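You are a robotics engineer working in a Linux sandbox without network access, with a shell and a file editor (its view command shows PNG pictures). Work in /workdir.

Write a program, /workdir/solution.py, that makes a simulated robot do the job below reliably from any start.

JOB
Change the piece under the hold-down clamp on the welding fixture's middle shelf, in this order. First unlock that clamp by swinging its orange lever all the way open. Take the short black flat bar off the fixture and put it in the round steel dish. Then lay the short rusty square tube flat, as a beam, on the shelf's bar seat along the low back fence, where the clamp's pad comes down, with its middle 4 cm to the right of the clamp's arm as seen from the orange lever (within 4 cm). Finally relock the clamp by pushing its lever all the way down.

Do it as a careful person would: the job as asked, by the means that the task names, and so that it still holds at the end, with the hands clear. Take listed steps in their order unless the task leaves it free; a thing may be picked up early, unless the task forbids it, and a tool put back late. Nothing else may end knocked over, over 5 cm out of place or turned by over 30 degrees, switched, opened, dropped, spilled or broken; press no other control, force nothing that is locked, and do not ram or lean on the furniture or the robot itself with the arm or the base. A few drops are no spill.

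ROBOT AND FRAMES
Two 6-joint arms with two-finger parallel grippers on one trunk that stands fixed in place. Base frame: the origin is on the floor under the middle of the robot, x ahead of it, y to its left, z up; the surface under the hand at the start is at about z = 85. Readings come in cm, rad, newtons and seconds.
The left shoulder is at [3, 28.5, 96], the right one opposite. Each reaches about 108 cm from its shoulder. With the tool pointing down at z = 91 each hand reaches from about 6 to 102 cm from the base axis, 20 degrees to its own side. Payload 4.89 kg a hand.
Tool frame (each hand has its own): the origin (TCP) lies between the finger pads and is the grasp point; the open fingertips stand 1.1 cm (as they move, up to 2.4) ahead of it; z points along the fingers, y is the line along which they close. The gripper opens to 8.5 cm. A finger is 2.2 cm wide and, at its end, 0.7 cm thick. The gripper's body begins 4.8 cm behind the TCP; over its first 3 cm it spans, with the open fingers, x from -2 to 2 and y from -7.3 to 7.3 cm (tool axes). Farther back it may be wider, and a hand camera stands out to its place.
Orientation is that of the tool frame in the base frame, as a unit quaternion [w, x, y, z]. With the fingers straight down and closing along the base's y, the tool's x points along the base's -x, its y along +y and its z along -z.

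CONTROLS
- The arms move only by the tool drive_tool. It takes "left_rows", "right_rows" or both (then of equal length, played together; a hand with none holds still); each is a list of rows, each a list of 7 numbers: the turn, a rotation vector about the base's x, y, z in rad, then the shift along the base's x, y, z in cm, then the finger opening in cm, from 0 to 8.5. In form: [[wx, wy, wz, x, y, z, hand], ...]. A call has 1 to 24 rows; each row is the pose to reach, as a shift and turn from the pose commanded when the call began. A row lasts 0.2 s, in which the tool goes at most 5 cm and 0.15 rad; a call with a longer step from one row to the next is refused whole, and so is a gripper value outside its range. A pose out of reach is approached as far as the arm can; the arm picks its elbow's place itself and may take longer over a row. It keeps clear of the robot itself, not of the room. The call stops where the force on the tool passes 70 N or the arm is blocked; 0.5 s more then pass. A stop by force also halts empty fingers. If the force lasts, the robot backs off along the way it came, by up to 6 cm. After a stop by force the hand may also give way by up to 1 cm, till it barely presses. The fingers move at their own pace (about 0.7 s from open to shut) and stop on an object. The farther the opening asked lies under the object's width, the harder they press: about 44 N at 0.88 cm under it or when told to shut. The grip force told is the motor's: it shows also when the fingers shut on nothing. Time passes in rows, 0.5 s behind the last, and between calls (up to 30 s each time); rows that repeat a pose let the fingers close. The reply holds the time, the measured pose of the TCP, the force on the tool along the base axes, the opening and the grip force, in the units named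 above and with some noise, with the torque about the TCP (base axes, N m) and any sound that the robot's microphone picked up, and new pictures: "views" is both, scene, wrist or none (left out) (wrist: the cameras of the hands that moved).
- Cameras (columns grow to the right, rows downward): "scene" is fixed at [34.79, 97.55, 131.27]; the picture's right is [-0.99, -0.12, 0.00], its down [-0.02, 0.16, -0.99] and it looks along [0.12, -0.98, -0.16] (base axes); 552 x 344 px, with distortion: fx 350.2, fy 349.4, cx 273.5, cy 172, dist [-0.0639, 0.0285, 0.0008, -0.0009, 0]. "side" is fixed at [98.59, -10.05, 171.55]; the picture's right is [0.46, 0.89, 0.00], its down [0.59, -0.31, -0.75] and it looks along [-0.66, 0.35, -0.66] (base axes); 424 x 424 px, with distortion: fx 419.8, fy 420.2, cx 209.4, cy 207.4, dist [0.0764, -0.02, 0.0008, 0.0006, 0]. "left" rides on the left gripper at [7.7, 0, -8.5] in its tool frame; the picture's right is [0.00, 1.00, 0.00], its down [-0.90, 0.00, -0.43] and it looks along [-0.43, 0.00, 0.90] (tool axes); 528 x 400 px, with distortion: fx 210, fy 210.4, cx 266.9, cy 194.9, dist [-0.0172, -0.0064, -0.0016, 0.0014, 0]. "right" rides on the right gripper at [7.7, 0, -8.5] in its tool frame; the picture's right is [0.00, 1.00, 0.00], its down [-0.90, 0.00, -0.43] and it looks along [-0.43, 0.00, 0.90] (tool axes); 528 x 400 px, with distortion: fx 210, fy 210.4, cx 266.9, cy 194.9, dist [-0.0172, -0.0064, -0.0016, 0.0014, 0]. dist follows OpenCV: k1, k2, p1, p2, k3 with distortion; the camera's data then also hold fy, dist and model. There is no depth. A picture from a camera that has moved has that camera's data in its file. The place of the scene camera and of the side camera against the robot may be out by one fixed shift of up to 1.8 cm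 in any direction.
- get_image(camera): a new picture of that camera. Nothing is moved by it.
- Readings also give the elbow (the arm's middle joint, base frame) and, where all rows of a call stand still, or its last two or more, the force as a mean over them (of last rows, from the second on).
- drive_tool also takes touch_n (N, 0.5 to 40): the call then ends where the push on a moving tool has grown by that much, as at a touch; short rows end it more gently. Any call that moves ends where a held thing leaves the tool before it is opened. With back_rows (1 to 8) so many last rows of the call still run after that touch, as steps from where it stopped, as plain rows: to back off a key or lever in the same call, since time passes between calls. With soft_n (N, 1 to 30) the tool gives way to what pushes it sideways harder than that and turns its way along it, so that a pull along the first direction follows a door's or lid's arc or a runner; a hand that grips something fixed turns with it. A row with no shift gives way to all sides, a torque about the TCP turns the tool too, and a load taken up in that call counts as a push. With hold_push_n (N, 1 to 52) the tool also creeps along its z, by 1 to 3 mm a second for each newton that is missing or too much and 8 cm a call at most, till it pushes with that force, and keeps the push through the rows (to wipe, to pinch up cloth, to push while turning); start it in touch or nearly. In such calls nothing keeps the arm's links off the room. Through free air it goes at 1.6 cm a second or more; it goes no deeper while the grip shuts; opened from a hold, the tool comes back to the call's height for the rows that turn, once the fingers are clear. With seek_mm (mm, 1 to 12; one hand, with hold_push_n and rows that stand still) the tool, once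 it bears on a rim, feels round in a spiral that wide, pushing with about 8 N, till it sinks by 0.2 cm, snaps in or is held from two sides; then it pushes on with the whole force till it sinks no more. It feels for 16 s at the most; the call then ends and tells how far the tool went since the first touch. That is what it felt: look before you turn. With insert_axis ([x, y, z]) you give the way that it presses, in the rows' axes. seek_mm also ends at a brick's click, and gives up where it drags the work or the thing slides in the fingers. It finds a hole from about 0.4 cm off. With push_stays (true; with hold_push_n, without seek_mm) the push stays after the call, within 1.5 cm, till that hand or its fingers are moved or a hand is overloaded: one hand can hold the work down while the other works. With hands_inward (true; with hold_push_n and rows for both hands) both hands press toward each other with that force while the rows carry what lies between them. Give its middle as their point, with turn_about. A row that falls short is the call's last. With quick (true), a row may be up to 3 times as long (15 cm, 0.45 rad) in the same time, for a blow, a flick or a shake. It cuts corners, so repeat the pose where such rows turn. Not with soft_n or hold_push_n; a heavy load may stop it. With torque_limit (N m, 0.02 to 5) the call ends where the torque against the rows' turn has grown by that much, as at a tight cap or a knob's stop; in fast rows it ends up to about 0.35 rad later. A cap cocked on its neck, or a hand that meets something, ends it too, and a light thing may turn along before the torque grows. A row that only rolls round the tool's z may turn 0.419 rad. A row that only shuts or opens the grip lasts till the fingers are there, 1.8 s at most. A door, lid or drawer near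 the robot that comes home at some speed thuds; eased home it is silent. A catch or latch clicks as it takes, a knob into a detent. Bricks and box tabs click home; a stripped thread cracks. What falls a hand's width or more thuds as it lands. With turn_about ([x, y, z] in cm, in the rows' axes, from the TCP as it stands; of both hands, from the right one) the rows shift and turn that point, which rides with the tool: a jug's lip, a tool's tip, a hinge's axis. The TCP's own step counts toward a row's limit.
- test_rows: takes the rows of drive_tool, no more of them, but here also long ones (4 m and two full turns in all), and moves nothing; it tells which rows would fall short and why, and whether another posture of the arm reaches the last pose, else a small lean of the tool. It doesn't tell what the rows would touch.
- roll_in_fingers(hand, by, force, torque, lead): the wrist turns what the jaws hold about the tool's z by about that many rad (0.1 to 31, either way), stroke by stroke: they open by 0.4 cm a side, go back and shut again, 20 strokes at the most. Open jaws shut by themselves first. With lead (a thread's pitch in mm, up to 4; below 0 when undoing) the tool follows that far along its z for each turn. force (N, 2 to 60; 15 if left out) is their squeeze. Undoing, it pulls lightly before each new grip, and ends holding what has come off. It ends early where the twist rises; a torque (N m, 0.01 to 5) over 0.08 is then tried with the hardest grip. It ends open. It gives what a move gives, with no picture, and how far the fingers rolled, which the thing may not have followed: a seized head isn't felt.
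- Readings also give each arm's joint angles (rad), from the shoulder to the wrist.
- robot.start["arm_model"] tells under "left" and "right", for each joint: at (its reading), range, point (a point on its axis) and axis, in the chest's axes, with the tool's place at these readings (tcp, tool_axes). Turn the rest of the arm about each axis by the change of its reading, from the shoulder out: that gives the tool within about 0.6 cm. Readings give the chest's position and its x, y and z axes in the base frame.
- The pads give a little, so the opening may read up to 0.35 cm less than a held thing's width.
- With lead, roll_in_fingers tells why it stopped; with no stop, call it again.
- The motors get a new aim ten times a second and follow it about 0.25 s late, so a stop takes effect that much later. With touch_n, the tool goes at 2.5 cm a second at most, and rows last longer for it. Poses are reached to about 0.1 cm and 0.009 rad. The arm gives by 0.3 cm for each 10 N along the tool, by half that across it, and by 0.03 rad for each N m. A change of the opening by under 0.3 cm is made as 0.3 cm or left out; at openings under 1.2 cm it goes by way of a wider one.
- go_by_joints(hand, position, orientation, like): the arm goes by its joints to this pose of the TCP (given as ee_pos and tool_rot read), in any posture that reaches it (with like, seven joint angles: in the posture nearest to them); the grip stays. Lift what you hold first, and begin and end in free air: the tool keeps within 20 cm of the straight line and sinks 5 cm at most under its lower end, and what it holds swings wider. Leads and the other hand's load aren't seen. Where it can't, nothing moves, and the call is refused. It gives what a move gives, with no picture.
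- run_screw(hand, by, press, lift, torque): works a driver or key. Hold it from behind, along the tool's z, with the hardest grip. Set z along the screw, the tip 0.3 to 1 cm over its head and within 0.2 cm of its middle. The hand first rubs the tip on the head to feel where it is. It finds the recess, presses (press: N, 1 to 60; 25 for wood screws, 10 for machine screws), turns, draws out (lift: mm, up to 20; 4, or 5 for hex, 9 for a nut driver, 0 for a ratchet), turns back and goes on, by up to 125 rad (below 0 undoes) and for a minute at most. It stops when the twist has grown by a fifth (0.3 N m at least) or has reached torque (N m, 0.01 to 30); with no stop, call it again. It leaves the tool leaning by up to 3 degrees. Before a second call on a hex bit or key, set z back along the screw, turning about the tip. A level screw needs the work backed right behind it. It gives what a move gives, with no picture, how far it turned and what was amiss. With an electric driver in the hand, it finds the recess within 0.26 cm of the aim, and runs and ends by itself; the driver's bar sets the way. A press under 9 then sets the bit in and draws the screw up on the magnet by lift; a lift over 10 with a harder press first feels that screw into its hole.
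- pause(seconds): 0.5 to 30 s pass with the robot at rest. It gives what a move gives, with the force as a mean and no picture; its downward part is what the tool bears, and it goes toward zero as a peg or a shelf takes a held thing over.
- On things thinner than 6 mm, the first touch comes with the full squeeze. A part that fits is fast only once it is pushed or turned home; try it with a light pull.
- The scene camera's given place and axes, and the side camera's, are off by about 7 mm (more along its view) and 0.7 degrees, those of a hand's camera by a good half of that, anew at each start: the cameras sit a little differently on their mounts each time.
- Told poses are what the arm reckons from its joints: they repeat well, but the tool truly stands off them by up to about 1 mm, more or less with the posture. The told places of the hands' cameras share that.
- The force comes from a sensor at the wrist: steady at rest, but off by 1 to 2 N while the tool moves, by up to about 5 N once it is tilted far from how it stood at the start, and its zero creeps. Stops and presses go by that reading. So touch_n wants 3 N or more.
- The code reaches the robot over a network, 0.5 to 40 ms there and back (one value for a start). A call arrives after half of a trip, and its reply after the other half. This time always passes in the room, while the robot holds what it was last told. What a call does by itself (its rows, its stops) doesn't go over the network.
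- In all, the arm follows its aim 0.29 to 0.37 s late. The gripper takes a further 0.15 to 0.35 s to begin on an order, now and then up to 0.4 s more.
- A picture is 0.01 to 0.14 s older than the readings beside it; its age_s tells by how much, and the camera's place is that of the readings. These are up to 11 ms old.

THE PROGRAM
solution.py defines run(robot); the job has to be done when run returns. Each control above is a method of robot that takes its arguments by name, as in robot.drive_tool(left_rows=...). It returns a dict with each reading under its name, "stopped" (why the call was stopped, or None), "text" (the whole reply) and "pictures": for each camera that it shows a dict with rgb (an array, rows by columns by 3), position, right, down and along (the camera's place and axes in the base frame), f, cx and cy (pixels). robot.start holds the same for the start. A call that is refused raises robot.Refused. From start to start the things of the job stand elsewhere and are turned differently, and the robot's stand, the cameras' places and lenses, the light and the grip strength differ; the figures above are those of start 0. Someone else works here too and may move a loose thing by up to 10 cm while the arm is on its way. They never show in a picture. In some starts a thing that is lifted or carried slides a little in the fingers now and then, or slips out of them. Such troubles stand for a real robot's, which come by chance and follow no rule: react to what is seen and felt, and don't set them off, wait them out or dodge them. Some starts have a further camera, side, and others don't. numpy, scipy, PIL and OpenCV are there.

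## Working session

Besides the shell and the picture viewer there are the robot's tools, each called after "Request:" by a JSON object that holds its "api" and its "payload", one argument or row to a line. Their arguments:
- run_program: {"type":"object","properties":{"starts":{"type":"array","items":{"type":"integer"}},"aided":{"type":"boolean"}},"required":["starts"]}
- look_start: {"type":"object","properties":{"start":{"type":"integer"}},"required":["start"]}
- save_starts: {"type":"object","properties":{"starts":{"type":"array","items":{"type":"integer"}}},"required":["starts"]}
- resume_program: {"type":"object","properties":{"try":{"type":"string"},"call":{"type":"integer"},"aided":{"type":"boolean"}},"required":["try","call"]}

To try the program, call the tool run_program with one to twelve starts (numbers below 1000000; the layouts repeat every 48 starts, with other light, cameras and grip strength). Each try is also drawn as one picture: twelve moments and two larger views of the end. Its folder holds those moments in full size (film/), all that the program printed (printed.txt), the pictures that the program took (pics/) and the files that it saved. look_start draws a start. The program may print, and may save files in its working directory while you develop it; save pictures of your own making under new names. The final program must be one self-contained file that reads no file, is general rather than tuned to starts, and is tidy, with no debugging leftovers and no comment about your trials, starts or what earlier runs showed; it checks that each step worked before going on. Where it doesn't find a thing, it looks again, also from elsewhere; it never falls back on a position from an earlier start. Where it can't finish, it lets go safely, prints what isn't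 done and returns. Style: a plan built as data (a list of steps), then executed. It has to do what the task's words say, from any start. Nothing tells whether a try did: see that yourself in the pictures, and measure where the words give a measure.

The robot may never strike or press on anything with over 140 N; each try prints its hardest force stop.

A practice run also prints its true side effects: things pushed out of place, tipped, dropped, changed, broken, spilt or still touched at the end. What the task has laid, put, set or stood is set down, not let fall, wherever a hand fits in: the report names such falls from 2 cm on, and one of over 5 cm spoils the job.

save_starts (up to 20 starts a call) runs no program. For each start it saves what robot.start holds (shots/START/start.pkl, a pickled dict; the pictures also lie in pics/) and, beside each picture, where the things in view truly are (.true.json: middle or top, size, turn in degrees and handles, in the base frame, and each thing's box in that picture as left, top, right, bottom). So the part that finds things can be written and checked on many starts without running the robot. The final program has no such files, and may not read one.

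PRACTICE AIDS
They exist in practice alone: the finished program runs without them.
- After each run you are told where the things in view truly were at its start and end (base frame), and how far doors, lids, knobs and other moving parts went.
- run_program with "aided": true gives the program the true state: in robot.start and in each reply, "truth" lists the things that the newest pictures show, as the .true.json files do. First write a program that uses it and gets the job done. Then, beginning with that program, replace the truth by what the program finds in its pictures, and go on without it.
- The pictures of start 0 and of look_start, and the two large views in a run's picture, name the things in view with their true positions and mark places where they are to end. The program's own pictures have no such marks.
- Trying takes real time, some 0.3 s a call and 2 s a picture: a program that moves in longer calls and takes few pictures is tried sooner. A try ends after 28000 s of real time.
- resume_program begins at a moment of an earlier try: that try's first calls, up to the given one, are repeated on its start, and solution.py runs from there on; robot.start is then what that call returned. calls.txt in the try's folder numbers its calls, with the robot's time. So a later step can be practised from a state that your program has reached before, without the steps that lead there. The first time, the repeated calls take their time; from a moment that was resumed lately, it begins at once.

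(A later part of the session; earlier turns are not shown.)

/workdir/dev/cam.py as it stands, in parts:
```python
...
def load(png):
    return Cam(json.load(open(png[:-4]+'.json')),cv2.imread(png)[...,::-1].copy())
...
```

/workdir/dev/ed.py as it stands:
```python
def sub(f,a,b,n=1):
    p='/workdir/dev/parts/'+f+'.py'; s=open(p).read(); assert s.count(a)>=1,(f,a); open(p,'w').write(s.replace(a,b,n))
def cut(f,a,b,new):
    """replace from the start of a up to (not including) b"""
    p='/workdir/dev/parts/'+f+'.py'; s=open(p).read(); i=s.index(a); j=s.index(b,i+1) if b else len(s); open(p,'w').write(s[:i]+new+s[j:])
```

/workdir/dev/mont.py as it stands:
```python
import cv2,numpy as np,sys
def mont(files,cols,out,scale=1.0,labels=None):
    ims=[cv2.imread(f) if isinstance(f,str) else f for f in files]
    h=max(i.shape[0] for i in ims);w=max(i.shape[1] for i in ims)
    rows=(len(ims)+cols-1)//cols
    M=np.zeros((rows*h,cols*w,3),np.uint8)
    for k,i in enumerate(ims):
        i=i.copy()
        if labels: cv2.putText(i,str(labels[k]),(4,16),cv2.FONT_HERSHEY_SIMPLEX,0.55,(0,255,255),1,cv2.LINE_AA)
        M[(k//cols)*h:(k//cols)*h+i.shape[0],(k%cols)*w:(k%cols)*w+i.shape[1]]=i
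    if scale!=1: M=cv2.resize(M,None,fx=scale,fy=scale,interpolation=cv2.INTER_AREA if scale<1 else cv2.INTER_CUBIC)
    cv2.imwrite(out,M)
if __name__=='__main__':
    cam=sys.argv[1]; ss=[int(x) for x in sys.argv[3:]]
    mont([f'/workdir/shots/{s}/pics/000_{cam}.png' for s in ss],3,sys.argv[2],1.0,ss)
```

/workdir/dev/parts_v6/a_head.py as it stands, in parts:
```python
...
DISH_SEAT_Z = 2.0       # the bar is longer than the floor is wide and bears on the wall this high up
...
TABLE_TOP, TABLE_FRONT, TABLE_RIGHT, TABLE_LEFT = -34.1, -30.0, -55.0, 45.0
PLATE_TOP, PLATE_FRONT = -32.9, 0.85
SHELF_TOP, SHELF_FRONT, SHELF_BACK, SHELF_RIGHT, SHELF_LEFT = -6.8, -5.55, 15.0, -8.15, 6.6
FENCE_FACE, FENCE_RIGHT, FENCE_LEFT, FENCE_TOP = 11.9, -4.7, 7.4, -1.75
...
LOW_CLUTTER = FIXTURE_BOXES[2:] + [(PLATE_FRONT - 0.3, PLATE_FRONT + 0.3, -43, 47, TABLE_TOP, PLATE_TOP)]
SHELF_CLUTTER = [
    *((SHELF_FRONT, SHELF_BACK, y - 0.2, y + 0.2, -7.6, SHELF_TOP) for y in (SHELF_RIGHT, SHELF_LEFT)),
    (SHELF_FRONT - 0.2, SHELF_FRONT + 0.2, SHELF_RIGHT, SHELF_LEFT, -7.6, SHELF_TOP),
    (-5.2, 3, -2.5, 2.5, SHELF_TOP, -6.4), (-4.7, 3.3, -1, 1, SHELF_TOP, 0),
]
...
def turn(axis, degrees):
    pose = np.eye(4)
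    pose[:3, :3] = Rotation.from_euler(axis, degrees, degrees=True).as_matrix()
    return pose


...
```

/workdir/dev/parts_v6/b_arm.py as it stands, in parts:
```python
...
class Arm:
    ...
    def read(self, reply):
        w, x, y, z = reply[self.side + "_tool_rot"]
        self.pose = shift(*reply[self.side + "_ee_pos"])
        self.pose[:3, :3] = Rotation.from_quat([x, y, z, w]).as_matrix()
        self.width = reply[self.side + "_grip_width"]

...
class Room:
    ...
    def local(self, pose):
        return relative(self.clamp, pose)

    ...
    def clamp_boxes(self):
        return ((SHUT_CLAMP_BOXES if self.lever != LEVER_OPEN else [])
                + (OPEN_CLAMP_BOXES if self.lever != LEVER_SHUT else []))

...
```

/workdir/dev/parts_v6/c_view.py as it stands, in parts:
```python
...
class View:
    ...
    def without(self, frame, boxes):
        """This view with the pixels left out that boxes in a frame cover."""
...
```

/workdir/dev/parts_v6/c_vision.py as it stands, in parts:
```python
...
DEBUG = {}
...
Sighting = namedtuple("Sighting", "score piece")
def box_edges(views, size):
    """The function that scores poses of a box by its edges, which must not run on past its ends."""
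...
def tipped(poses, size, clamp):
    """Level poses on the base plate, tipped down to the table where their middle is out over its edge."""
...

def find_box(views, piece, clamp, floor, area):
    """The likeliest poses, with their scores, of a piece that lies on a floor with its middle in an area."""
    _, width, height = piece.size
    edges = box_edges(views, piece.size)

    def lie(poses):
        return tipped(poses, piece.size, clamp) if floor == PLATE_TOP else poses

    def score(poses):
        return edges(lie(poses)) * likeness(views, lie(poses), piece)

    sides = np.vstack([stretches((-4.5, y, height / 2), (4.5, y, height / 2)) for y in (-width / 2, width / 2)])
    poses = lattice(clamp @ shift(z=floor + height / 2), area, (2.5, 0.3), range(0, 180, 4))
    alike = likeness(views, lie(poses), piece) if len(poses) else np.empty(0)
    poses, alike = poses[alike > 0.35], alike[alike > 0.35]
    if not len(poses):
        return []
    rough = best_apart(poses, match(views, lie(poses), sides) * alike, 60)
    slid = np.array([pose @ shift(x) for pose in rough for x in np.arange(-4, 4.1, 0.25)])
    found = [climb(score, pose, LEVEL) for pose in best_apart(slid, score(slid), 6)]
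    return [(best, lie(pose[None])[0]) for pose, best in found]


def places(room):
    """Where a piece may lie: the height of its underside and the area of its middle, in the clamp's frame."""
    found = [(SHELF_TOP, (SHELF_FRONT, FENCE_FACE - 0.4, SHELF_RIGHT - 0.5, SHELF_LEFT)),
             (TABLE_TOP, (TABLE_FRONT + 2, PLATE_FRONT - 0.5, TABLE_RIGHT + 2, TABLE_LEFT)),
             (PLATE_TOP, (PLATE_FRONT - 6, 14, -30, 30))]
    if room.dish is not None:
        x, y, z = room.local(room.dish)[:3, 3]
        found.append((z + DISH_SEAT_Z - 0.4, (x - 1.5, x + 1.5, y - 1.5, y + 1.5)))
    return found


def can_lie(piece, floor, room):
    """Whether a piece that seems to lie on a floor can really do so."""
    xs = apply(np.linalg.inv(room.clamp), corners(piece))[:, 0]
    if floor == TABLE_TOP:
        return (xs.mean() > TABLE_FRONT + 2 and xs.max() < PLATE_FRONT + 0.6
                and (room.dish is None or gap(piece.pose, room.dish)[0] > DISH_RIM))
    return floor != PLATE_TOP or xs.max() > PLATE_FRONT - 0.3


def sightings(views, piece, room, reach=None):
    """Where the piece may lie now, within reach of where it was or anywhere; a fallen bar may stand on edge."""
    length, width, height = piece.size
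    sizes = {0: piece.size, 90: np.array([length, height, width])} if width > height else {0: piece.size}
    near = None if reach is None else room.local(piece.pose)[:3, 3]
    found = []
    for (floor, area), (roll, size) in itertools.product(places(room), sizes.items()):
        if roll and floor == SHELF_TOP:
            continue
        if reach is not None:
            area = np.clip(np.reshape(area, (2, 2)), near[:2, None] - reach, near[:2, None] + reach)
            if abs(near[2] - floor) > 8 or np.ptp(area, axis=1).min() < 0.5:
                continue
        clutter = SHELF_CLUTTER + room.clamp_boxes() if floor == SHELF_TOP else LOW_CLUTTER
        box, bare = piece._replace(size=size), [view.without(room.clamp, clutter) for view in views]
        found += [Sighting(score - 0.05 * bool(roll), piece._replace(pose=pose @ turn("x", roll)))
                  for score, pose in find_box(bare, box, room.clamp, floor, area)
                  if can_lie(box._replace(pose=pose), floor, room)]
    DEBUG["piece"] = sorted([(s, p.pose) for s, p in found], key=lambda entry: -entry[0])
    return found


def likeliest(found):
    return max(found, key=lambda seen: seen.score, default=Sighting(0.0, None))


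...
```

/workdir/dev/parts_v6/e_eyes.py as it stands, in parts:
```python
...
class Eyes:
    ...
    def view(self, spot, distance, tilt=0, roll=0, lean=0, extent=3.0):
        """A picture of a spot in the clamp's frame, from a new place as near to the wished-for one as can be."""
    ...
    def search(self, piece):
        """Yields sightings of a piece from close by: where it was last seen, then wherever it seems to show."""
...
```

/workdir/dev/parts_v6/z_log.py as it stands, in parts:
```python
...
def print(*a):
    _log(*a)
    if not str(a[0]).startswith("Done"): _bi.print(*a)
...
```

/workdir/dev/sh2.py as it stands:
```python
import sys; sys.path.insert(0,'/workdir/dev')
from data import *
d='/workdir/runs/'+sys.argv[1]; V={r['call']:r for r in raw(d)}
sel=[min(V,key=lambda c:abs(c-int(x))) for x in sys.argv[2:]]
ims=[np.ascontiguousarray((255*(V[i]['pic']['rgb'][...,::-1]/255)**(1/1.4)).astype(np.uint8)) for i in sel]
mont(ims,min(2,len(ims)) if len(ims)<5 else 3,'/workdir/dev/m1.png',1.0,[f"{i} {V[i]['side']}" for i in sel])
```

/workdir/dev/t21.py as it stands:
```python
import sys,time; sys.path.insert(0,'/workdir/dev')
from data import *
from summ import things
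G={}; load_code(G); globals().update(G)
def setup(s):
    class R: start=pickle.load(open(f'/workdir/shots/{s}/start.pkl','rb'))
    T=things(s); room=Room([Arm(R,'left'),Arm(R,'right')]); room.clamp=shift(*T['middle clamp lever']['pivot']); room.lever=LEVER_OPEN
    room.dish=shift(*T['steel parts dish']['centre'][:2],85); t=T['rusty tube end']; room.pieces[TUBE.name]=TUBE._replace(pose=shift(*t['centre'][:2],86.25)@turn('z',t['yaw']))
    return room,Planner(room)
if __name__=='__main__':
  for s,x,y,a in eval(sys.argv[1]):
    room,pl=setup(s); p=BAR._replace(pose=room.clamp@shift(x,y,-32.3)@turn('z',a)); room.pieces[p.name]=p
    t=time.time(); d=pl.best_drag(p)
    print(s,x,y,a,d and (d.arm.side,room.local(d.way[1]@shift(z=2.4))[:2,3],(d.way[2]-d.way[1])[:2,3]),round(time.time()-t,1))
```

```bash
cd /workdir; wc -l /tmp/m_any.txt; grep -v route runs/033_start2029/log.txt | cut -c1-220 | head -120; cat dev/data.py; cat dev/t31.py
```

```text
48 /tmp/m_any.txt
    look [1]
    look [2]
  V spot [-0.87  0.07  0.  ]
    travel [5] right at [-36.03 -56.9   14.87] err [ 0.   -0.03 -0.03] F [0.  0.2 0.2] w 8.51 z [ 0.  0. -1.] clk 4.4
    travel [6] left at [-27.52   4.27  -3.73] err [-0.02 -0.01 -0.02] F [-0.5 -0.3  1.7] w 8.51 z [ 0.26 -0.   -0.97] clk 7.3
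    look [7]
    travel [8] left at [-20.25 -13.97  -2.02] err [-0.03  0.03  0.01] F [-0.1  0.4  0. ] w 8.51 z [-0. -0. -1.] clk 10.5
    look [9]
    travel [10] left at [-34.94 -34.26  -7.5 ] err [ 0.07  0.01 -0.04] F [-0.4 -0.6  2.6] w 8.51 z [ 0.5   0.01 -0.87] clk 13.9
    look [11]
    travel [12] left at [-3.7  -8.03  7.89] err [-0.03 -0.02  0.04] F [-0.7 -1.2  3.7] w 8.51 z [ 0.47  0.34 -0.81] clk 18.7
    look [13]
    travel [14] left at [-4.79 -1.33  8.48] err [ 0.   -0.01  0.05] F [ 0.3 -1.   1.8] w 8.51 z [ 0.5  -0.   -0.87] clk 23.7
    look [15]
  V clamp (array([ 0.05, -0.04,  0.  ]), np.float64(0.03)) [0.71 0.6 ]
  V dish  [-20.3  -18.12 -34.1 ] err [-0.24 -0.07] [0.64 0.64 0.64]
  V piece  square tube (array([-17.46,   8.45, -32.85]), 0) err [-0.11  0.01 -0.05  0.02] [0.5  0.35] true (array([-17.35,   8.44, -32.8 ]), 0.0, 0)
  V piece BAD flat bar (array([ 8.96, -2.32, -6.2 ]), 87) err [-1.45 -0.09 -0.   -2.69] [0.59 0.54] true (array([ 9.05, -3.77, -6.2 ]), -90.0, 0)
Done: find the fixture.
    travel [16] left at [-13.03  -4.81  14.75] err [-0.06 -0.01 -0.05] F [-0.1 -0.7  3.1] w 8.51 z [ 0.47  0.34 -0.81] clk 43.0
    look [17]
  V lever 0.0 [0.95 0.  ] true -0.0
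    travel [18] left at [-16.77   0.01   0.95] err [0.05 0.01 0.  ] F [ 0.1 -2.3  4.3] w 3.99 z [ 0.87  0.   -0.5 ] clk 47.9
    feel False [19] left at [-10.76  -0.01  -2.56] err [ 0.   -0.01 -0.01] F [-0.64 -2.25  3.35] w 3.99
    fingers 0.0 [21] left at [-10.76  -0.01  -2.56] err [ 0.   -0.01 -0.01] F [-0.78 -2.19  3.45] w 1.18 ff 27.7
    feel False [22] left at [-8.47  0.03  7.14] err [-0.08  0.03 -0.07] F [-2.68 -1.58 -1.17] w 1.18
      [23] stop: stopped in row 15 (left hand): touch [] F [0.3, -0.6, -0.4] at [-7.84  0.02  7.8 ]
    feel True [23] left at [-7.84  0.02  7.8 ] err [0. 0. 0.] F [ 0.3 -0.6 -0.4] w 1.18
    fingers 4.0 [25] left at [-7.85  0.02  7.8 ] err [0. 0. 0.] F [-0.17 -0.49 -0.03] w 3.99 ff 0.1
    feel False [26] left at [-7.87  0.12 14.16] err [-0.05  0.11 -0.64] F [ 0.1 -0.2  0.7] w 3.99
    travel [27] left at [-13.05  -4.84  14.85] err [-0.08 -0.04  0.05] F [-0.1 -1.4  3.9] w 8.51 z [ 0.47  0.34 -0.81] clk 75.8
    look [28]
  V lever 58.0 [ 0.93 57.5 ] true 57.9
Done: unlock the middle clamp.
    travel [29] left at [ 1.82 -6.96  6.19] err [0.   0.01 0.01] F [-0.3 -1.1  4.4] w 8.51 z [ 0.47  0.34 -0.81] clk 78.5
    look [30]
  V piece  flat bar (array([ 9.01, -3.77, -6.2 ]), 90) err [ 0.   -0.04 -0.   -0.23] [0.58 0.45] true (array([ 9.05, -3.77, -6.2 ]), -90.0, 0)
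    PUSH flat bar [ 9.01 -3.77 -6.2 ] -2.83 ('left', 'z', array([ 0.48, -0.84, -0.26]), 'x', array([ 0.13, -0.22,  0.97]))
    travel [34] left at [ 5.64 11.49 -3.13] err [ 0.03 -0.01 -0.02] F [-0.9 -2.  -2.4] w 0.0 z [ 0.48 -0.84 -0.26] clk 91.2
    feel False [35] left at [ 8.53  6.52 -4.7 ] err [ 0.05  0.05 -0.03] F [-0.59 -1.84 -2.98] w 0.0
    feel False [36] left at [ 8.5   1.69 -4.74] err [ 0.04  0.05 -0.07] F [-0.31 -0.29 -1.59] w 0.0
    feel False [37] left at [ 8.51  2.9  -4.75] err [ 0.01  0.01 -0.01] F [-0.43 -2.51 -2.46] w 0.0
    feel False [38] left at [ 5.64  7.9  -3.2 ] err [ 0.01 -0.02 -0.01] F [-0.25 -2.21 -2.46] w 0.0
    travel [43] left at [ 1.69 -6.08  6.46] err [ 0.01  0.01 -0.01] F [ 0.5 -1.7  2.4] w 8.51 z [ 0.49 -0.   -0.87] clk 120.6
    look [44]
  V piece  flat bar (array([ 8.89, -6.51, -6.2 ]), 91) err [ 0.05 -0.15 -0.    1.59] [0.45 0.29] true (array([ 9.05, -6.47, -6.2 ]), -91.0, 0)
    LIFT flat bar [ 8.89 -6.51 -6.2 ] right grip [-5.    2.37 -0.  ] z [ 0.39 -0.92  0.  ] spot [-19.08 -17.8  -30.43]
    travel [47] left at [-36.9   39.22  14.92] err [ 0.03 -0.03  0.02] F [-0.1 -0.7  0.1] w 8.51 z [ 0.01 -0.   -1.  ] clk 132.7
    travel [49] right at [  1.07 -14.49  -6.19] err [-0.    0.05  0.01] F [-0.9  1.3  0.2] w 3.46 z [0.92 0.4  0.  ] clk 140.0
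    feel False [50] right at [  6.57 -11.55  -6.17] err [-0.01 -0.01  0.03] F [-0.93  1.43  0.23] w 3.46
    fingers 0.0 [52] right at [  6.57 -11.56  -6.16] err [-0.01 -0.02  0.04] F [-0.87  1.13  0.8 ] w 1.22 ff 28.0
    feel False [54] right at [  5.93 -12.52  -4.21] err [ 0.05  0.02 -0.01] F [-1.07  1.36 -3.42] w 1.22
    feel False [55] right at [  0.11 -16.02  -3.68] err [0.04 0.01 0.02] F [-0.83  1.27 -3.49] w 1.22
    travel [58] right at [-19.02 -23.01 -13.72] err [-0.02 -0.05 -0.  ] F [ 0.   0.6 -3.4] w 1.22 z [ 0.37  0.5  -0.78] clk 161.5
    look [59]
  V held BAD flat bar moved [-0.44 -0.    0.3 ] 1.1 err [-0.4   0.02  0.18] [0.54 0.37]
  V dish  [-20.08 -17.86 -34.1 ] err [-0.03  0.2 ] [0.58 0.38 0.58]
    feel False [60] right at [-18.63 -23.22 -13.72] err [ 0.01  0.02 -0.  ] F [ 0.07  0.72 -3.41] w 1.22
    feel False [61] right at [-18.64 -23.25 -25.69] err [-0.   -0.01  0.03] F [ 0.2   0.55 -3.31] w 1.22
    feel False [62] right at [-18.63 -23.24 -27.89] err [0.01 0.   0.03] F [-0.08  0.84 -3.06] w 1.22
      [63] stop: stopped in row 8 (right hand): touch [] F [-0.4, 2.7, -2.2] at [-18.73 -23.18 -28.49]
    feel True [63] right at [-18.73 -23.18 -28.49] err [0. 0. 0.] F [-0.4  2.7 -2.2] w 1.22
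    fingers 2.2 [65] right at [-18.65 -23.21 -28.5 ] err [0. 0. 0.] F [-0.15  0.73  0.07] w 2.17 ff 0.1
    feel False [66] right at [-19.74 -24.6  -26.45] err [-0.04 -0.01 -0.04] F [ 0.25  0.75 -0.08] w 2.17
    feel False [67] right at [-19.73 -24.63 -20.13] err [-0.03 -0.04 -0.02] F [-0.11  0.59 -0.23] w 2.17
    travel [69] right at [-37.02 -56.71  14.9 ] err [-0.04  0.04  0.  ] F [ 0.   0.3 -0.2] w 2.17 z [ 0. -0. -1.] clk 192.6
    travel [71] left at [-22.93 -17.43 -13.29] err [-0.07  0.03  0.01] F [ 0.2 -0.5  1.4] w 8.51 z [ 0.26  0.   -0.97] clk 199.6
    look [72]
  V dish  [-20.16 -18.19 -34.1 ] err [-0.1  -0.03] [0.67 0.53 0.67]
  V piece BAD flat bar (array([-21.13, -17.4 , -31.9 ]), 104) err [-1.   -1.98 -1.2  -0.64] [0.49 0.4 ] true (array([-18.96, -17.86, -30.7 ]), -75.0, 54)
    travel [73] left at [-29.48 -16.91 -16.41] err [0.03 0.01 0.02] F [-0.4 -0.9  2.5] w 8.51 z [ 0.5  -0.   -0.87] clk 204.8
    look [74]
  V piece BAD flat bar (array([-21.29, -17.38, -30.9 ]), 106) err [-1.06 -2.13 -0.2   1.32] [0.36 0.35] true (array([-18.96, -17.86, -30.7 ]), -75.0, 54)
Done: put the flat bar in the dish.
    travel [75] left at [-16.86   8.46 -15.3 ] err [-0.08  0.01 -0.03] F [-0.2 -0.8  0. ] w 8.51 z [ 0.01 -0.   -1.  ] clk 211.0
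    look [76]
  V piece  square tube (array([-17.57,   8.56, -32.85]), 1) err [-0.23  0.11 -0.05  0.57] [0.4  0.28] true (array([-17.35,   8.44, -32.8 ]), 0.0, 0)
    LIFT square tube [-17.57   8.56 -32.85] left grip [-5.    0.    1.49] z [-0.17  0.   -0.98] spot [10.29 -4.   -5.39]
    travel [77] left at [-22.02   8.54 -22.4 ] err [ 0.09  0.02 -0.  ] F [ 0.  -0.2  0.2] w 4.71 z [-0.18  0.   -0.98] clk 215.1
    look [78]
  V piece  square tube (array([-17.36,   8.5 , -32.85]), 0) err [-0.01  0.06 -0.05  0.  ] [0.53 0.35] true (array([-17.35,   8.44, -32.8 ]), 0.0, 0)
    feel False [80] left at [-21.82   8.47 -28.68] err [ 0.07 -0.04  0.02] F [ 0.12 -0.36  0.1 ] w 4.71
    feel False [81] left at [-22.29   8.49 -31.34] err [ 0.07 -0.02  0.02] F [ 0.35 -0.33  0.46] w 4.71
    fingers 0.0 [83] left at [-22.29   8.49 -31.34] err [ 0.07 -0.02  0.02] F [ 0.09 -0.02  0.93] w 2.51 ff 28.0
    feel False [85] left at [-22.35   8.49 -28.66] err [ 0.01 -0.02 -0.  ] F [ 0.12 -0.52 -1.82] w 2.51
    feel False [86] left at [-22.35   8.51 -22.34] err [0.01 0.   0.02] F [ 0.02 -0.22 -2.35] w 2.51
    travel [92] left at [  6.65 -15.02  -1.66] err [ 0.07 -0.02  0.05] F [-0.1 -1.  -1.2] w 2.51 z [ 0.31 -0.17 -0.94] clk 256.7
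    look [93]
  V held  square tube moved [0.04 0.   0.01] 0.1 err [-0.03  0.05  0.06] [0.29 0.19]
    feel False [94] left at [  6.65 -15.02  -1.67] err [ 0.07 -0.05  0.04] F [-0.07 -1.17 -1.14] w 2.51
    feel False [95] left at [ 9.46 -9.99 -1.94] err [ 0.07 -0.02 -0.03] F [-0.65 -0.78 -1.29] w 2.51
    feel False [96] left at [ 9.54 -8.98 -3.43] err [ 0.05 -0.01 -0.02] F [-0.17 -0.67 -1.58] w 2.51
      [97] stop: stopped in row 8 (left hand): touch [] F [-0.1, -0.2, 0.5] at [ 9.51 -8.99 -3.89]
    feel True [97] left at [ 9.51 -8.99 -3.89] err [0. 0. 0.] F [-0.1 -0.2  0.5] w 2.51
      [99] stop: stopped in row 10 (left hand): touch [] F [-1.5, -1.0, -1.2] at [10.14 -8.98 -3.69]
    feel True [99] left at [10.14 -8.98 -3.69] err [0. 0. 0.] F [-1.5 -1.  -1.2] w 2.51
    fingers 3.5 [102] left at [10.1  -8.94 -3.86] err [0. 0. 0.] F [-0.12 -0.71 -0.4 ] w 3.5 ff 0.0
    feel False [103] left at [10.   -8.99 -2.32] err [-0.05 -0.01 -0.03] F [-0.1  -0.35 -0.48] w 3.5
    feel False [104] left at [ 9.52 -9.48  2.25] err [-0.03  0.    0.04] F [-0.07 -0.82  0.32] w 3.5
    travel [105] left at [ 0.09 -5.04 12.45] err [0.02 0.01 0.02] F [-0.4 -1.8  2.2] w 8.51 z [ 0.5  -0.01 -0.87] clk 283.2
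    look [106]
  V piece  square tube (array([10.26, -4.03, -5.55]), 90) err [-0.06  0.09 -0.05  0.81] [0.54 0.41] true (array([10.35, -3.97, -5.5 ]), 89.0, 0)
Done: lay the tube on the bar seat.
    travel [107] left at [-13.01  -4.83  14.8 ] err [-0.04 -0.03 -0.  ] F [ 0.1 -0.7  3.9] w 8.51 z [ 0.47  0.34 -0.81] clk 285.8
    look [108]
  V lever 58.0 [ 0.91 57.  ] true 57.7
    travel [109] left at [-8.11  0.03 14.76] err [-0.    0.03 -0.01] F [-0.4 -0.3  0.8] w 4.03 z [ 0.04 -0.   -1.  ] clk 291.1
    feel False [110] left at [-7.85  0.04  7.75] err [ 0.02  0.04 -0.02] F [-0.32 -0.62  0.79] w 4.03
    fingers 0.0 [112] left at [-7.85  0.03  7.74] err [ 0.02  0.03 -0.03] F [-0.78 -0.85  0.96] w 1.18 ff 28.0
    feel False [113] left at [-10.9    0.03  -1.67] err [0.01 0.03 0.12] F [-0.09 -1.16  7.86] w 1.18
      [114] stop: stopped in row 19 (left hand): touch [] F [-1.0, -1.9, 4.7] at [-10.75   0.03  -2.68]
    feel True [114] left at [-10.75   0.03  -2.68] err [0. 0. 0.] F [-1.  -1.9  4.7] w 1.18
    fingers 4.0 [116] left at [-10.69  -0.01  -2.67] err [0. 0. 0.] F [-1.02 -1.89  3.64] w 3.99 ff 0.1
    feel False [117] left at [-17.     0.01   0.35] err [0.02 0.02 0.03] F [-0.36 -2.19  2.89] w 3.99
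    travel [118] left at [-12.97  -4.78  14.75] err [-0.    0.02 -0.05] F [-0.6 -1.4  3.9] w 8.47 z [ 0.47  0.34 -0.82] clk 319.5
    look [119]
  V lever 0.0 [0.93 0.  ] true -0.0
Done: relock the middle clamp.
    travel [120] left at [ 2.94 -3.59  7.16] err [ 0.02 -0.02 -0.01] F [-0.2 -0.9  2.8] w 8.47 z [ 0.51 -0.   -0.86] clk 322.1
    look [121]
import pickle,glob,sys,os,re,numpy as np,cv2
sys.path.insert(0,'/workdir/dev')
from mont import mont
np.set_printoptions(precision=2,suppress=True,linewidth=200)
def load_code(G,vision=True):
    for p in ['a_head','b_arm','c_view']+(['c_vision'] if vision else [])+['d_moves']:
        f=f'/workdir/dev/parts/{p}.py'; exec(compile(open(f).read(),f,'exec'),G)
def runs(pat='0'):
    return [d for d in sorted(glob.glob(f'/workdir/runs/{pat}*')) if glob.glob(d+'/view_*.pkl')]
def raw(d): return [pickle.load(open(f,'rb')) for f in sorted(glob.glob(d+'/view_*.pkl'))]
class FakeArm:
    def __init__(s,side): s.side=side; s.mount=np.eye(4); s.table_tone=np.array([4.5,.06])
def views(G,d):
    arms={k:FakeArm(k) for k in ('left','right')}; out=[]
    for r in raw(d):
        a=arms[r['side']]; a.pose=r['tool']; a.width=r['opening']; a.load=r['load'] and G['Piece'](*r['load'])
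        v=G['View'](r['pic'],a); v.r=r; v.truth=r['truth']; v.load=a.load; v.opening=a.width; out.append(v)
    return out
def bgr(v,gain=1.0): return np.ascontiguousarray((255*(v.rgb/255)**(1/gain))[...,::-1].astype(np.uint8))
def pivot(V):
    for v in V:
        if 'middle clamp lever' in v.r['known']: return np.array(v.r['known']['middle clamp lever']['pivot'])
def prepared(G,d):
    V=views(G,d); c=G['shift'](*pivot(V)); G['calibrate'](V[:5],c); return V,c
def true_pose(G,t): return G['shift'](*t['centre'])@G['turn']('z',t['yaw'])
def draw_box(G,im,v,size,pose,col):
    C=v.project(G['corners'](G['Piece']('',size,pose)))
    for i in range(8):
        for j in (1,2,4):
            if not i&j: cv2.line(im,tuple((C[i]*16).astype(int)),tuple((C[i+j]*16).astype(int)),col,1,cv2.LINE_AA,4)
def perr(G,pose,t):
    T=true_pose(G,t); e=G['relative'](T,pose); return np.array([*e[:3,3],(G['heading'](e)+90)%180-90])
"""can pieces that lie askew on the shelf be got back?"""
import sys; sys.path.insert(0,'/workdir/dev')
from t21 import *
from multiprocessing import Pool
def case(k):
    rng=np.random.default_rng(k); s=int(rng.integers(48)); room,pl=setup(s); P=(BAR,TUBE)[k%2]
    if P is TUBE: room.pieces.clear()
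    while True:
        x,y,a=rng.uniform(4,11),rng.uniform(-8,0),90+rng.normal(0,20)
        p=P._replace(pose=room.clamp@shift(x,y,SHELF_TOP+P.size[2]/2)@turn('z',a)); b=piece_balls(p)
        if (room.fixture_distance(b[:,:3],[bx for bx in FIXTURE_BOXES if bx[5]>SHELF_TOP+.1])>b[:,3]*.8).all(): break
    t=time.time(); res='stuck'; tr=[]
    for n in range(7):
        room.pieces[p.name]=p
        spots=pl.dish_spots(p) if P is BAR else pl.seat_spots(p)
        if pl.best_move(p,spots): res='ok'; break
        dist=min(SHELF_RIGHT + 1.55 - room.local(p.pose)[1, 3], 0.0)
        push=abs(dist)>.5 and pl.best_push(p,np.clip(dist,-6,6))
        if push:
            p=p._replace(pose=shift(*(push.way[2]-push.way[1])[:3,3]*abs(dist)/(abs(dist)+2))@p.pose); tr.append('push'); continue
        if pl.best_relay(p,spots): res='ok'; tr.append('relay'); break
        d=pl.best_drag(p)
        if d is None: res='none'; break
        pt=apply(d.way[1],[(0,0,2.4)])[0]; q=pl.dragged(p,pt,(d.way[2]-d.way[1])[:3,3]*(1,1,0)); l=room.local(q)
        p=p._replace(pose=q); tr.append((round(l[0,3],1),round(l[1,3],1),round(heading(l)))); pl.doubt+=.15
    return res,f"{res} k{k} s{s} px{room.clamp[0,3]:.0f} {P.name} {x:.1f},{y:.1f},{a:.0f} {tr} {time.time()-t:.0f}s"
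if __name__=='__main__':
  with Pool(2) as p:
    R=[]
    for r,txt in p.imap(case,eval(sys.argv[1])):
        R.append(r)
        if r!='ok' or len(sys.argv)>2: print(txt,flush=True)
    print({k:R.count(k) for k in set(R)})
```

```bash
cd /workdir; grep -v route runs/033_start2029/log.txt | cut -c1-220 | sed -n 120,175p; python dev/sh2.py 033_start2029 59 72 74 123 125; grep -h "LIFT flat bar" runs/0[23]*/log.txt | awk '{print $NF, $(NF-1)}' | head -0; grep -h -A3 "V dish" runs/0[23]*/log.txt | grep "flat bar" | grep "true" | sed 's/.*err/err/' | awk '{print $NF}' | sort | uniq -c
```

```text
    look [121]
  V piece  square tube (array([10.28, -4.14, -5.55]), 89) err [-0.17  0.07 -0.05 -0.48] [0.54 0.42] true (array([10.35, -3.97, -5.5 ]), 89.0, 0)
    travel [123] left at [-20.61 -17.39 -13.27] err [-0.   -0.    0.05] F [ 0.4 -0.6  0.3] w 8.47 z [ 0.  0. -1.] clk 329.0
    look [124]
  V dish  [-20.12 -18.25 -34.1 ] err [-0.06 -0.09] [0.69 0.59 0.59]
  V piece  flat bar (array([-19.16, -17.95, -30.9 ]), 105) err [ 0.04 -0.22 -0.2   0.03] [0.41 0.39] true (array([-18.96, -17.86, -30.7 ]), -75.0, 54)
    travel [125] left at [-27.58 -17.49 -15.46] err [-0.05 -0.02 -0.03] F [ 0.1 -0.7  2.5] w 8.47 z [ 0.5  -0.   -0.87] clk 334.1
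    look [126]
  V piece BAD flat bar (array([-19.41, -18.04, -31.9 ]), 105) err [ 0.06 -0.49 -1.2   0.01] [0.31 0.3 ] true (array([-18.96, -17.86, -30.7 ]), -75.0, 54)
    travel [127] left at [-27.47   4.29  -3.76] err [ 0.03  0.01 -0.05] F [ 0.1 -1.2  1.4] w 8.47 z [ 0.26  0.   -0.97] clk 341.4
    look [128]
    travel [129] left at [-20.21 -13.95  -1.99] err [0.01 0.05 0.04] F [0.2 0.3 0.5] w 8.47 z [-0.   -0.01 -1.  ] clk 344.7
    look [130]
    travel [131] left at [-35.03 -34.31  -7.41] err [-0.02 -0.03  0.05] F [ 0.  -0.8  2.3] w 8.47 z [ 0.5   0.01 -0.86] clk 348.4
    look [132]
    travel [133] left at [-12.64  -2.06 -19.06] err [ 0.02  0.02 -0.04] F [ 0.  -2.3  3.6] w 8.47 z [ 0.7   0.   -0.71] clk 365.3
    look [134]
  V piece BAD flat bar None err None [0.2 0.2] true (array([-18.96, -17.86, -30.7 ]), -75.0, 54)
    travel [135] left at [-12.78  -1.63 -19.19] err [ 0.02 -0.03 -0.03] F [-0.4 -2.   3.4] w 8.47 z [ 0.71  0.   -0.71] clk 370.1
    look [136]
  V piece BAD flat bar (array([ -1.86,  -1.27, -32.5 ]), 83) err [-11.61  20.8   -1.8  -22.48] [0.28 0.27] true (array([-18.96, -17.86, -30.7 ]), -75.0, 54)
    travel [139] left at [-3.76 -7.96  7.87] err [-0.09  0.05  0.02] F [-0.2 -0.9  3.7] w 8.47 z [ 0.47  0.34 -0.81] clk 378.5
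    look [140]
    travel [141] left at [-4.71 -1.35  8.4 ] err [ 0.08 -0.03 -0.03] F [ 0.4 -0.9  2.7] w 8.47 z [ 0.5   0.   -0.87] clk 383.5
    look [142]
    travel [144] left at [-18.03 -18.21 -13.29] err [-0.02  0.    0.03] F [0.8 0.4 1. ] w 8.47 z [ 0. -0. -1.] clk 397.5
    look [145]
  V dish  [-20.12 -18.27 -34.1 ] err [-0.07 -0.11] [0.72 0.72 0.59]
  V piece  flat bar (array([-19.15, -17.9 , -30.9 ]), 105) err [-0.   -0.2  -0.2  -0.05] [0.48 0.37] true (array([-18.96, -17.86, -30.7 ]), -75.0, 54)
    travel [146] left at [-27.57 -17.42 -15.4 ] err [-0.05  0.    0.03] F [ 0.2 -0.6  2.1] w 8.47 z [ 0.5  -0.   -0.87] clk 402.7
    look [147]
  V piece BAD flat bar (array([-19.53, -17.94, -31.9 ]), 110) err [-0.06 -0.58 -1.2   4.67] [0.3  0.29] true (array([-18.96, -17.86, -30.7 ]), -75.0, 54)
    travel [148] left at [-14.73 -13.02 -16.7 ] err [ 0.03 -0.02 -0.01] F [-0.2 -1.7  2.5] w 8.47 z [ 0.71  0.   -0.71] clk 408.0
    look [149]
    travel [150] left at [-14.74  11.99 -16.68] err [ 0.01 -0.01  0.01] F [-0.4 -1.8  3.1] w 8.47 z [ 0.71  0.   -0.71] clk 411.3
    look [151]
    travel [153] left at [ 1.27 14.83 -8.21] err [-0.04  0.   -0.01] F [ 0.2 -0.1  0.1] w 8.47 z [ 0. -0. -1.] clk 424.2
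    look [154]
  V piece BAD flat bar (array([ 11.51,  22.2 , -31.3 ]), 41) err [-30.82  39.78  -0.6  -63.6 ] [0.29 0.28] true (array([-18.96, -17.86, -30.7 ]), -75.0, 54)
    travel [156] left at [ -6.24  16.1  -16.81] err [0.06 0.02 0.02] F [ 0.7 -0.2  2.7] w 8.47 z [ 0.5  -0.   -0.87] clk 430.6
    look [157]
  V piece BAD flat bar (array([  6.13,  19.89, -32.3 ]), 166) err [-29.98  33.99  -1.6   60.59] [0.28 0.28] true (array([-18.96, -17.86, -30.7 ]), -75.0, 54)
    travel [159] left at [ -8.95  11.3  -16.43] err [-0.08 -0.02 -0.09] F [ 0.8 -0.7  2.6] w 8.47 z [ 0.5   0.   -0.87] clk 437.0
    look [160]
  V piece BAD flat bar (array([ 12.48,  18.14, -32.3 ]), 6) err [-26.65  39.67  -1.6   80.89] [0.27 0.26] true (array([-18.96, -17.86, -30.7 ]), -75.0, 54)
    travel [161] left at [-12.72  11.8  -19.13] err [0.04 0.   0.01] F [-0.6 -1.3  3.4] w 8.47 z [ 0.71 -0.   -0.7 ] clk 441.7
    look [162]
  V piece BAD flat bar (array([ -0.52,   8.05, -31.82]), 94) err [-20.26  24.51  -1.12 -11.15] [0.32 0.31] true (array([-18.96, -17.86, -30.7 ]), -75.0, 54)
    travel [164] left at [8.96 7.74 7.98] err [ 0.02 -0.01 -0.  ] F [0.  0.1 1.5] w 8.47 z [ 0.26 -0.   -0.97] clk 450.1
    look [165]
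  V piece BAD flat bar (array([11.53,  8.25, -6.2 ]), 86) err [-17.34  36.2   24.5  -19.13] [0.25 0.22] true (array([-18.96, -17.86, -30.7 ]), -75.0, 54)
    travel [166] left at [9.93 7.33 8.28] err [-0.01  0.01  0.03] F [-0.4  0.2  1.5] w 8.47 z [ 0.26  0.   -0.97] clk 453.4
    look [167]
  V piece BAD flat bar (array([ 9.85,  8.74, -6.2 ]), 93) err [-18.25  34.7   24.5  -12.47] [0.22 0.18] true (array([-18.96, -17.86, -30.7 ]), -75.0, 54)
Could not see that both pieces are still in place; going back to unlock the middle clamp.
    travel [168] left at [-12.99  -4.85  14.76] err [-0.02 -0.05 -0.04] F [-0.4 -0.3  4.4] w 8.47 z [ 0.47  0.34 -0.81] clk 457.1
     45 0)
     14 1)
      2 10)
      2 12)
      4 13)
      3 14)
      4 167)
      3 177)
      3 179)
      4 2)
      7 3)
      8 54)
      4 7)
      2 9)
```

View /workdir/dev/m1.png

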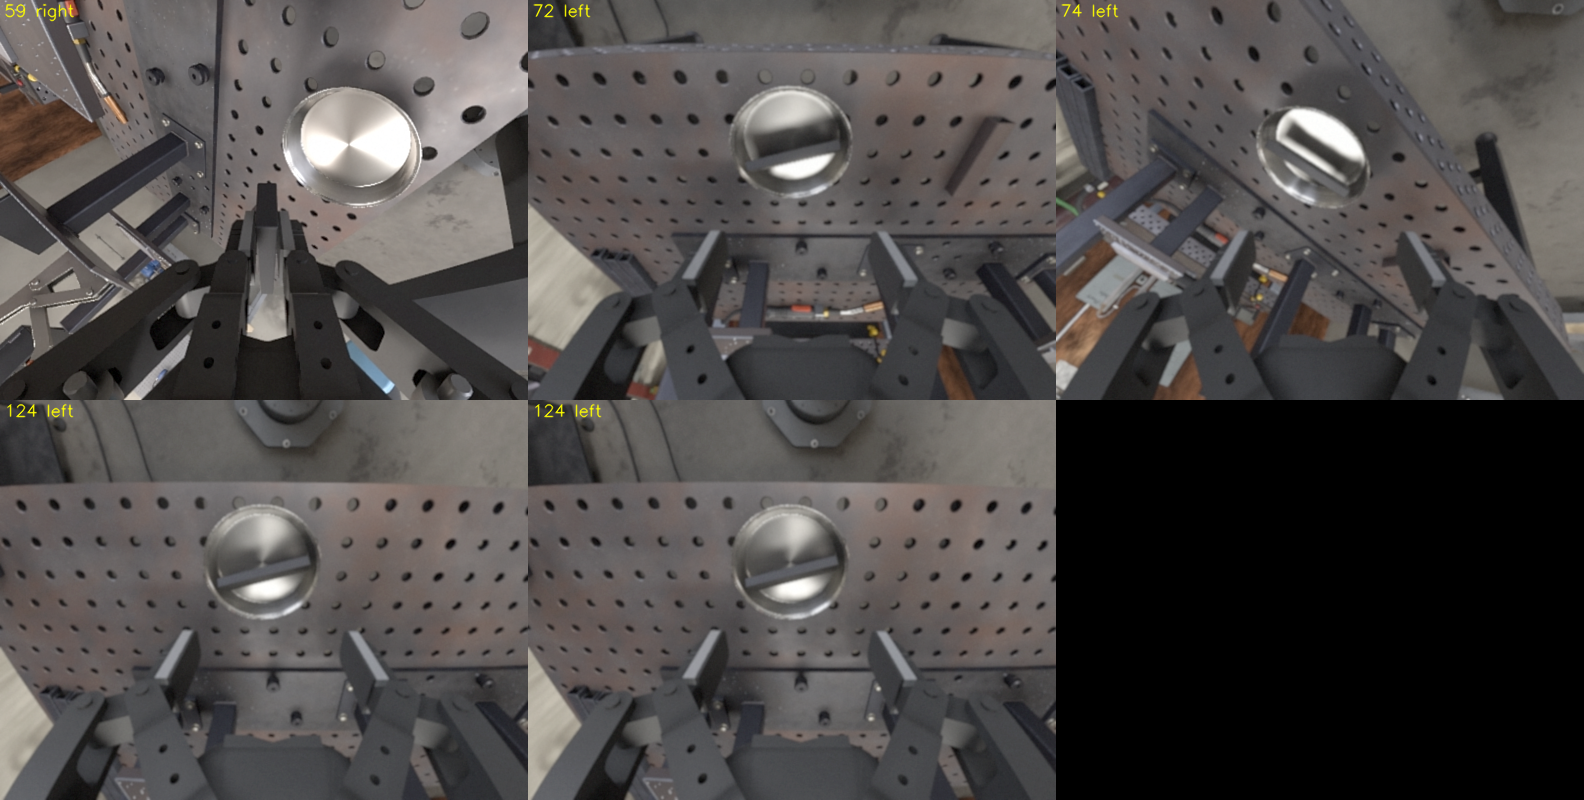

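```bash
cd /workdir; python - <<'E'
import glob,re
for f in sorted(glob.glob('runs/0*/log.txt')):
    L=open(f).read().split('\n')
    for i,l in enumerate(L):
        m=re.search(r'LIFT flat bar.*? (left|right) grip \[(.*?)\] z \[(.*?)\] spot \[(.*?)\]',l)
        if m:
            z=float(m.group(4).split()[2])
            if -31.0<z<-29.5:
                nxt=[k for k in L[i:] if 'V piece' in k and 'flat bar' in k and 'true' in k and re.search(r'true \(array\(\[.*?-3[012]\.',k)]
                print(f[5:22],m.group(1),m.group(2),z,nxt[0].split('true')[1] if nxt else None)
E
ls runs | wc -l; ls runs | tail -40 | tr '\n' ' '
```

```text
014_start13/log.t left  5.   -2.37 -0.   -30.43 None
014_start18/log.t left  5.   -2.36 -0.   -30.43 None
014_start3/log.tx left  5.   -2.36 -0.   -30.43 None
014_start5/log.tx left  5.   -2.36 -0.   -30.43 None
018_start6/log.tx left -5.    2.36 -0.   -30.43  (array([-23.2 , -46.52, -31.7 ]), 137.0, 166)
021_start40/log.t left -5.    2.34 -0.   -30.43  (array([-19.06, -37.31, -31.7 ]), -141.0, 14)
022_start13/log.t left -5.    2.37 -0.   -30.43  (array([-20.49, -18.19, -31.8 ]), 103.0, 167)
022_start18/log.t left -5.    2.34 -0.   -30.43  (array([-21.6 , -43.21, -31.8 ]), -143.0, 12)
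022_start3/log.tx left -4.5   2.37 -0.   -30.43  (array([-19.94, -22.78, -31.8 ]), -146.0, 13)
022_start40/log.t left -4.5   2.36  0.   -30.43  (array([-18.88, -37.51, -31.8 ]), -171.0, 7)
026_start2008/log left -4.5   2.37 -0.   -30.43  (array([-19.02, -37.78, -31.8 ]), 118.0, 167)
031_start2014/log left -5.    2.37 -0.   -30.43 None
031_start2014/log left 4.   2.34 0.   -30.43 None
031_start2014/log left 2.5  2.28 0.   -30.43 None
031_start2014/log left  0.    2.28 -0.   -30.43 None
031_start2014/log left  3.    2.13 -0.   -30.43 None
031_start2014/log left  0.    2.13 -0.   -30.43 None
033_start2019/log left -5.    2.36 -0.   -30.43  (array([-19.93, -23.14, -31.8 ]), -97.0, 9)
033_start2021/log right -5.    2.37 -0.   -30.43  (array([-16.77, -45.57, -31.8 ]), -168.0, 10)
033_start2029/log right -5.    2.37 -0.   -30.43  (array([-18.96, -17.86, -30.7 ]), -75.0, 54)
033_start2034/log left -4.5   2.37 -0.   -30.43  (array([-21.34, -43.19, -31.7 ]), 170.0, 13)
80
022_start29 022_start3 022_start40 022_start8 023_start1000 023_start1001 023_start1002 023_start1003 023_start1004 023_start1005 024_start1001 025_start1001 025_start2001 025_start2002 025_start2003 025_start2004 025_start7 026_start2002 026_start2005 026_start2006 026_start2007 026_start2008 026_start2009 027_start2006 028_start2006 029_start2006 030_start2006 030_start2010 030_start2011 030_start2012 031_start2013 031_start2014 031_start2015 031_start2016 032_start2016 033_start2019 033_start2021 033_start2027 033_start2029 033_start2034 
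```

```bash
cd /workdir/dev; cp -r parts parts_v7_before; python - <<'E'
from ed import *
sub('c_vision','''def find_box(views, piece, clamp, floor, area):
    """The likeliest poses, with their scores, of a piece that lies on a floor with its middle in an area."""
    _, width, height = piece.size
    edges = box_edges(views, piece.size)

    def lie(poses):
        return tipped(poses, piece.size, clamp) if floor == PLATE_TOP else poses
''','''def find_box(views, piece, clamp, floor, area, lean):
    """The likeliest poses, with their scores, of a piece that lies on a floor with its middle in an area."""
    _, width, height = piece.size
    edges = box_edges(views, piece.size)

    def lie(poses):
        return tipped(poses, piece.size, clamp) if floor == PLATE_TOP else poses @ turn("x", lean)
''')
cut('c_vision','def places(room):','def can_lie','''def places(room):
    """Where a piece may lie: its underside's height, its middle's area (in the clamp's frame) and its rolls.

    A fallen bar may stand on edge, and in the dish it may stay leaning.
    """
    found = [(SHELF_TOP, (SHELF_FRONT, FENCE_FACE - 0.4, SHELF_RIGHT - 0.5, SHELF_LEFT), [0]),
             (TABLE_TOP, (TABLE_FRONT + 2, PLATE_FRONT - 0.5, TABLE_RIGHT + 2, TABLE_LEFT), [0, 90]),
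             (PLATE_TOP, (PLATE_FRONT - 6, 14, -30, 30), [0, 90])]
    if room.dish is not None:
        x, y, z = room.local(room.dish)[:3, 3]
        found.append((z + DISH_SEAT_Z - 0.4, (x - 1.8, x + 1.8, y - 1.8, y + 1.8), [0, 55, 90, 125]))
    return found


''')
cut('c_vision','def sightings(','def likeliest','''def sightings(views, piece, room, reach=None):
    """Where the piece may lie now, within reach of where it was or anywhere."""
    length, width, height = piece.size
    near = None if reach is None else room.local(piece.pose)[:3, 3]
    found = []
    for floor, area, rolls in places(room):
        if reach is not None:
            area = np.clip(np.reshape(area, (2, 2)), near[:2, None] - reach, near[:2, None] + reach)
            if abs(near[2] - floor) > 8 or np.ptp(area, axis=1).min() < 0.5:
                continue
        clutter = SHELF_CLUTTER + room.clamp_boxes() if floor == SHELF_TOP else LOW_CLUTTER
        bare = [view.without(room.clamp, clutter) for view in views]
        for roll in rolls if width > height else [0]:
            box, upright = (piece._replace(size=np.array([length, height, width])), 90) if roll else (piece, 0)
            found += [Sighting(score - 0.05 * bool(roll), piece._replace(pose=pose @ turn("x", upright)))
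                      for score, pose in find_box(bare, box, room.clamp, floor, area, roll - upright)
                      if can_lie(box._replace(pose=pose), floor, room)]
    DEBUG["piece"] = sorted([(s, p.pose) for s, p in found], key=lambda entry: -entry[0])
    return found


''')
E
grep -n "find_box\|places(" parts/*.py *.py | grep -v "^parts/c_vision" | head -20; cat t30.py | head -50; python - <<'E'
import pickle,glob
r=pickle.load(open(sorted(glob.glob('/workdir/runs/033_start2029/view_*.pkl'))[12],'rb'))
print(r.keys()); print(r['truth']); print(r['known'].keys())
E
```

```text
parts/d_moves.py:198:        havens = [room.clamp @ shift(*SHELF_HAVEN)] if on_shelf else self.free_places(piece)
parts/d_moves.py:259:    def free_places(self, piece):
parts/d_moves.py:270:        return [(0.12 * rank + cost, pose) for rank, place in enumerate(self.free_places(piece)[:8])
final_v1.py:860:def find_box(views, piece, clamp, floor, area):
final_v1.py:883:def places(room):
final_v1.py:909:    for (floor, area), (roll, size) in itertools.product(places(room), sizes.items()):
final_v1.py:917:                  for score, pose in find_box(bare, box, room.clamp, floor, area)
final_v1.py:1189:        havens = [room.clamp @ shift(*SHELF_HAVEN)] if room.on_shelf(piece.pose) else self.free_places(piece)
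final_v1.py:1245:    def free_places(self, piece):
final_v1.py:1256:        return [(0.12 * rank + cost, pose) for rank, place in enumerate(self.free_places(piece)[:8])
t29.py:4:print(room.clamp[:3,3],[room.local(h)[:2,3] for h in pl.free_places(p)])
t29.py:5:havens=pl.free_places(p)
t4.py:14:    print(d[14:],'tube',rep(find_box(V[2:5],TUBE,tab,(-30,0,-55,45)),K['rusty tube end'],c,5),'%.1fs'%(time.time()-t0),'| nobar',rep(find_box(V[2:5],BAR,tab,(-30,0,-55,45)),None,c,5))
t4.py:15:    print('      bar',rep(find_box(V[5:7],BAR,sh,(-5,12,-10,6)),K['flat bar'],c,1),'| notube',rep(find_box(V[5:7],TUBE,sh,(-5,12,-10,6)),None,c,5))
t7.py:25:    R=find_box(V[2:5],TUBE.size,c@shift(z=TABLE_TOP),(-30,-4,-55,45)); R.sort(key=lambda r:-r[1])
"""can pieces that fell on the base plate be got back?"""
import sys; sys.path.insert(0,'/workdir/dev')
from t21 import *
from multiprocessing import Pool
def case(k):
    rng=np.random.default_rng(k); s=int(rng.integers(48)); room,pl=setup(s); P=(BAR,TUBE)[k%3==2]
    if P is TUBE: room.pieces.clear()
    while True:
        x,y,a=rng.uniform(3,19),rng.uniform(-27,-3),rng.uniform(0,180)
        p=P._replace(pose=room.clamp@shift(x,y,PLATE_TOP+P.size[2]/2)@turn('z',a)); b=piece_balls(p)
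        if (room.fixture_distance(b[:,:3],FIXTURE_BOXES[2:])>b[:,3]*.8).all(): break
    t=time.time(); res='stuck'; tr=[]
    for n in range(6):
        room.pieces[p.name]=p
        if pl.best_move(p,pl.table_spots(p)[::3]): res='ok'; break
        d=pl.best_drag(p)
        if d is None: res='none'; break
        pt=apply(d.way[1],[(0,0,2.4)])[0]; q=pl.dragged(p,pt,(d.way[2]-d.way[1])[:3,3]*(1,1,0)); l=room.local(q)
        if apply(np.linalg.inv(room.clamp),corners(p._replace(pose=q)))[:,0].max()<PLATE_FRONT: q=resting(p,q,TABLE_Z)
        p=p._replace(pose=q); tr.append((round(l[0,3]),round(l[1,3]))); pl.doubt+=.15
    return res,f"{res} k{k} s{s} px{room.clamp[0,3]:.0f} {P.name} {x:.0f},{y:.0f},{a:.0f} {tr} {time.time()-t:.0f}s"
if __name__=='__main__':
  with Pool(2) as p:
    R=[]
    for r,txt in p.imap(case,eval(sys.argv[1])):
        R.append(r)
        if r!='ok' or len(sys.argv)>2: print(txt,flush=True)
    print({k:R.count(k) for k in set(R)})
dict_keys(['call', 'side', 'pic', 'tool', 'opening', 'load', 'truth', 'known', 'lever'])
{'middle clamp lever': {'name': 'middle clamp lever', 'centre': [64.1, 8.8, 123.9], 'handles': [[62.5, 8.8, 125.7]], 'moves': 'turns', 'axis': [0.0, 1.0, 0.0], 'pivot': [69.9, 8.8, 119.1], 'now': 57.7, 'shut_open': [0.0, 58.0]}, 'flat bar': {'name': 'flat bar', 'centre': [51.0, -9.1, 88.4], 'size': [12.0, 3.2, 1.2], 'yaw': -75.0, 'tilt': 54, 'foot_top_z': [86.7, 90.1]}, 'steel parts dish': {'name': 'steel parts dish', 'centre': [49.9, -9.4, 87.1], 'size': [15.0, 14.6, 4.2], 'yaw': -126.0, 'tilt': 0, 'foot_top_z': [85.0, 89.2]}, 'rusty tube end': {'name': 'rusty tube end', 'centre': [52.6, 17.2, 86.3], 'size': [12.0, 2.5, 2.5], 'yaw': 0.0, 'tilt': 0, 'foot_top_z': [85.0, 87.5]}, 'crossbar seat': {'name': 'crossbar seat', 'top': [80.4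, 10.1, 112.3], 'size': [50.4, 2.8], 'yaw': -90.0}, 'knurled table bolt': {'name': 'knurled table bolt', 'centre': [82.5, -2.5, 86.2], 'size': [2.5, 2.5, 4.4], 'yaw': -90.0, 'tilt': 0, 'foot_top_z': [84.0, 88.4]}, 'middle clamp bar': {'name': 'middle clamp bar', 'centre': [72.2, 8.8, 122.4], 'moves': 'turns', 'axis': [0.0, -1.0, 0.0], 'pivot': [71.8, 8.8, 117.7], 'now': 79.1, 'shut_open': [-1.0, 82.0]}, 'foot plate': {'name': 'foot plate', 'centre': [80.9, -17.6, 104.8], 'size': [10.0, 10.0, 0.6], 'yaw': -90.0, 'tilt': 0, 'foot_top_z': [104.5, 105.1]}, 'welding fixture': {'name': 'welding fixture', 'centre': [78.7, 9.8, 115.6], 'size': [95.0, 28.7, 61.3], 'yaw': -90.0, 'tilt': 0, 'foot_top_z': [85.0, 146.3]}}
dict_keys(['middle clamp lever', 'flat bar', 'steel parts dish', 'rusty tube end', 'crossbar seat', 'right clamp bar', 'middle clamp bar', 'welding fixture', 'foot plate', 'knurled table bolt', 'right push clamp plunger', 'right push clamp lever', 'right clamp lever', 'left clamp bar', 'left push clamp lever'])
```

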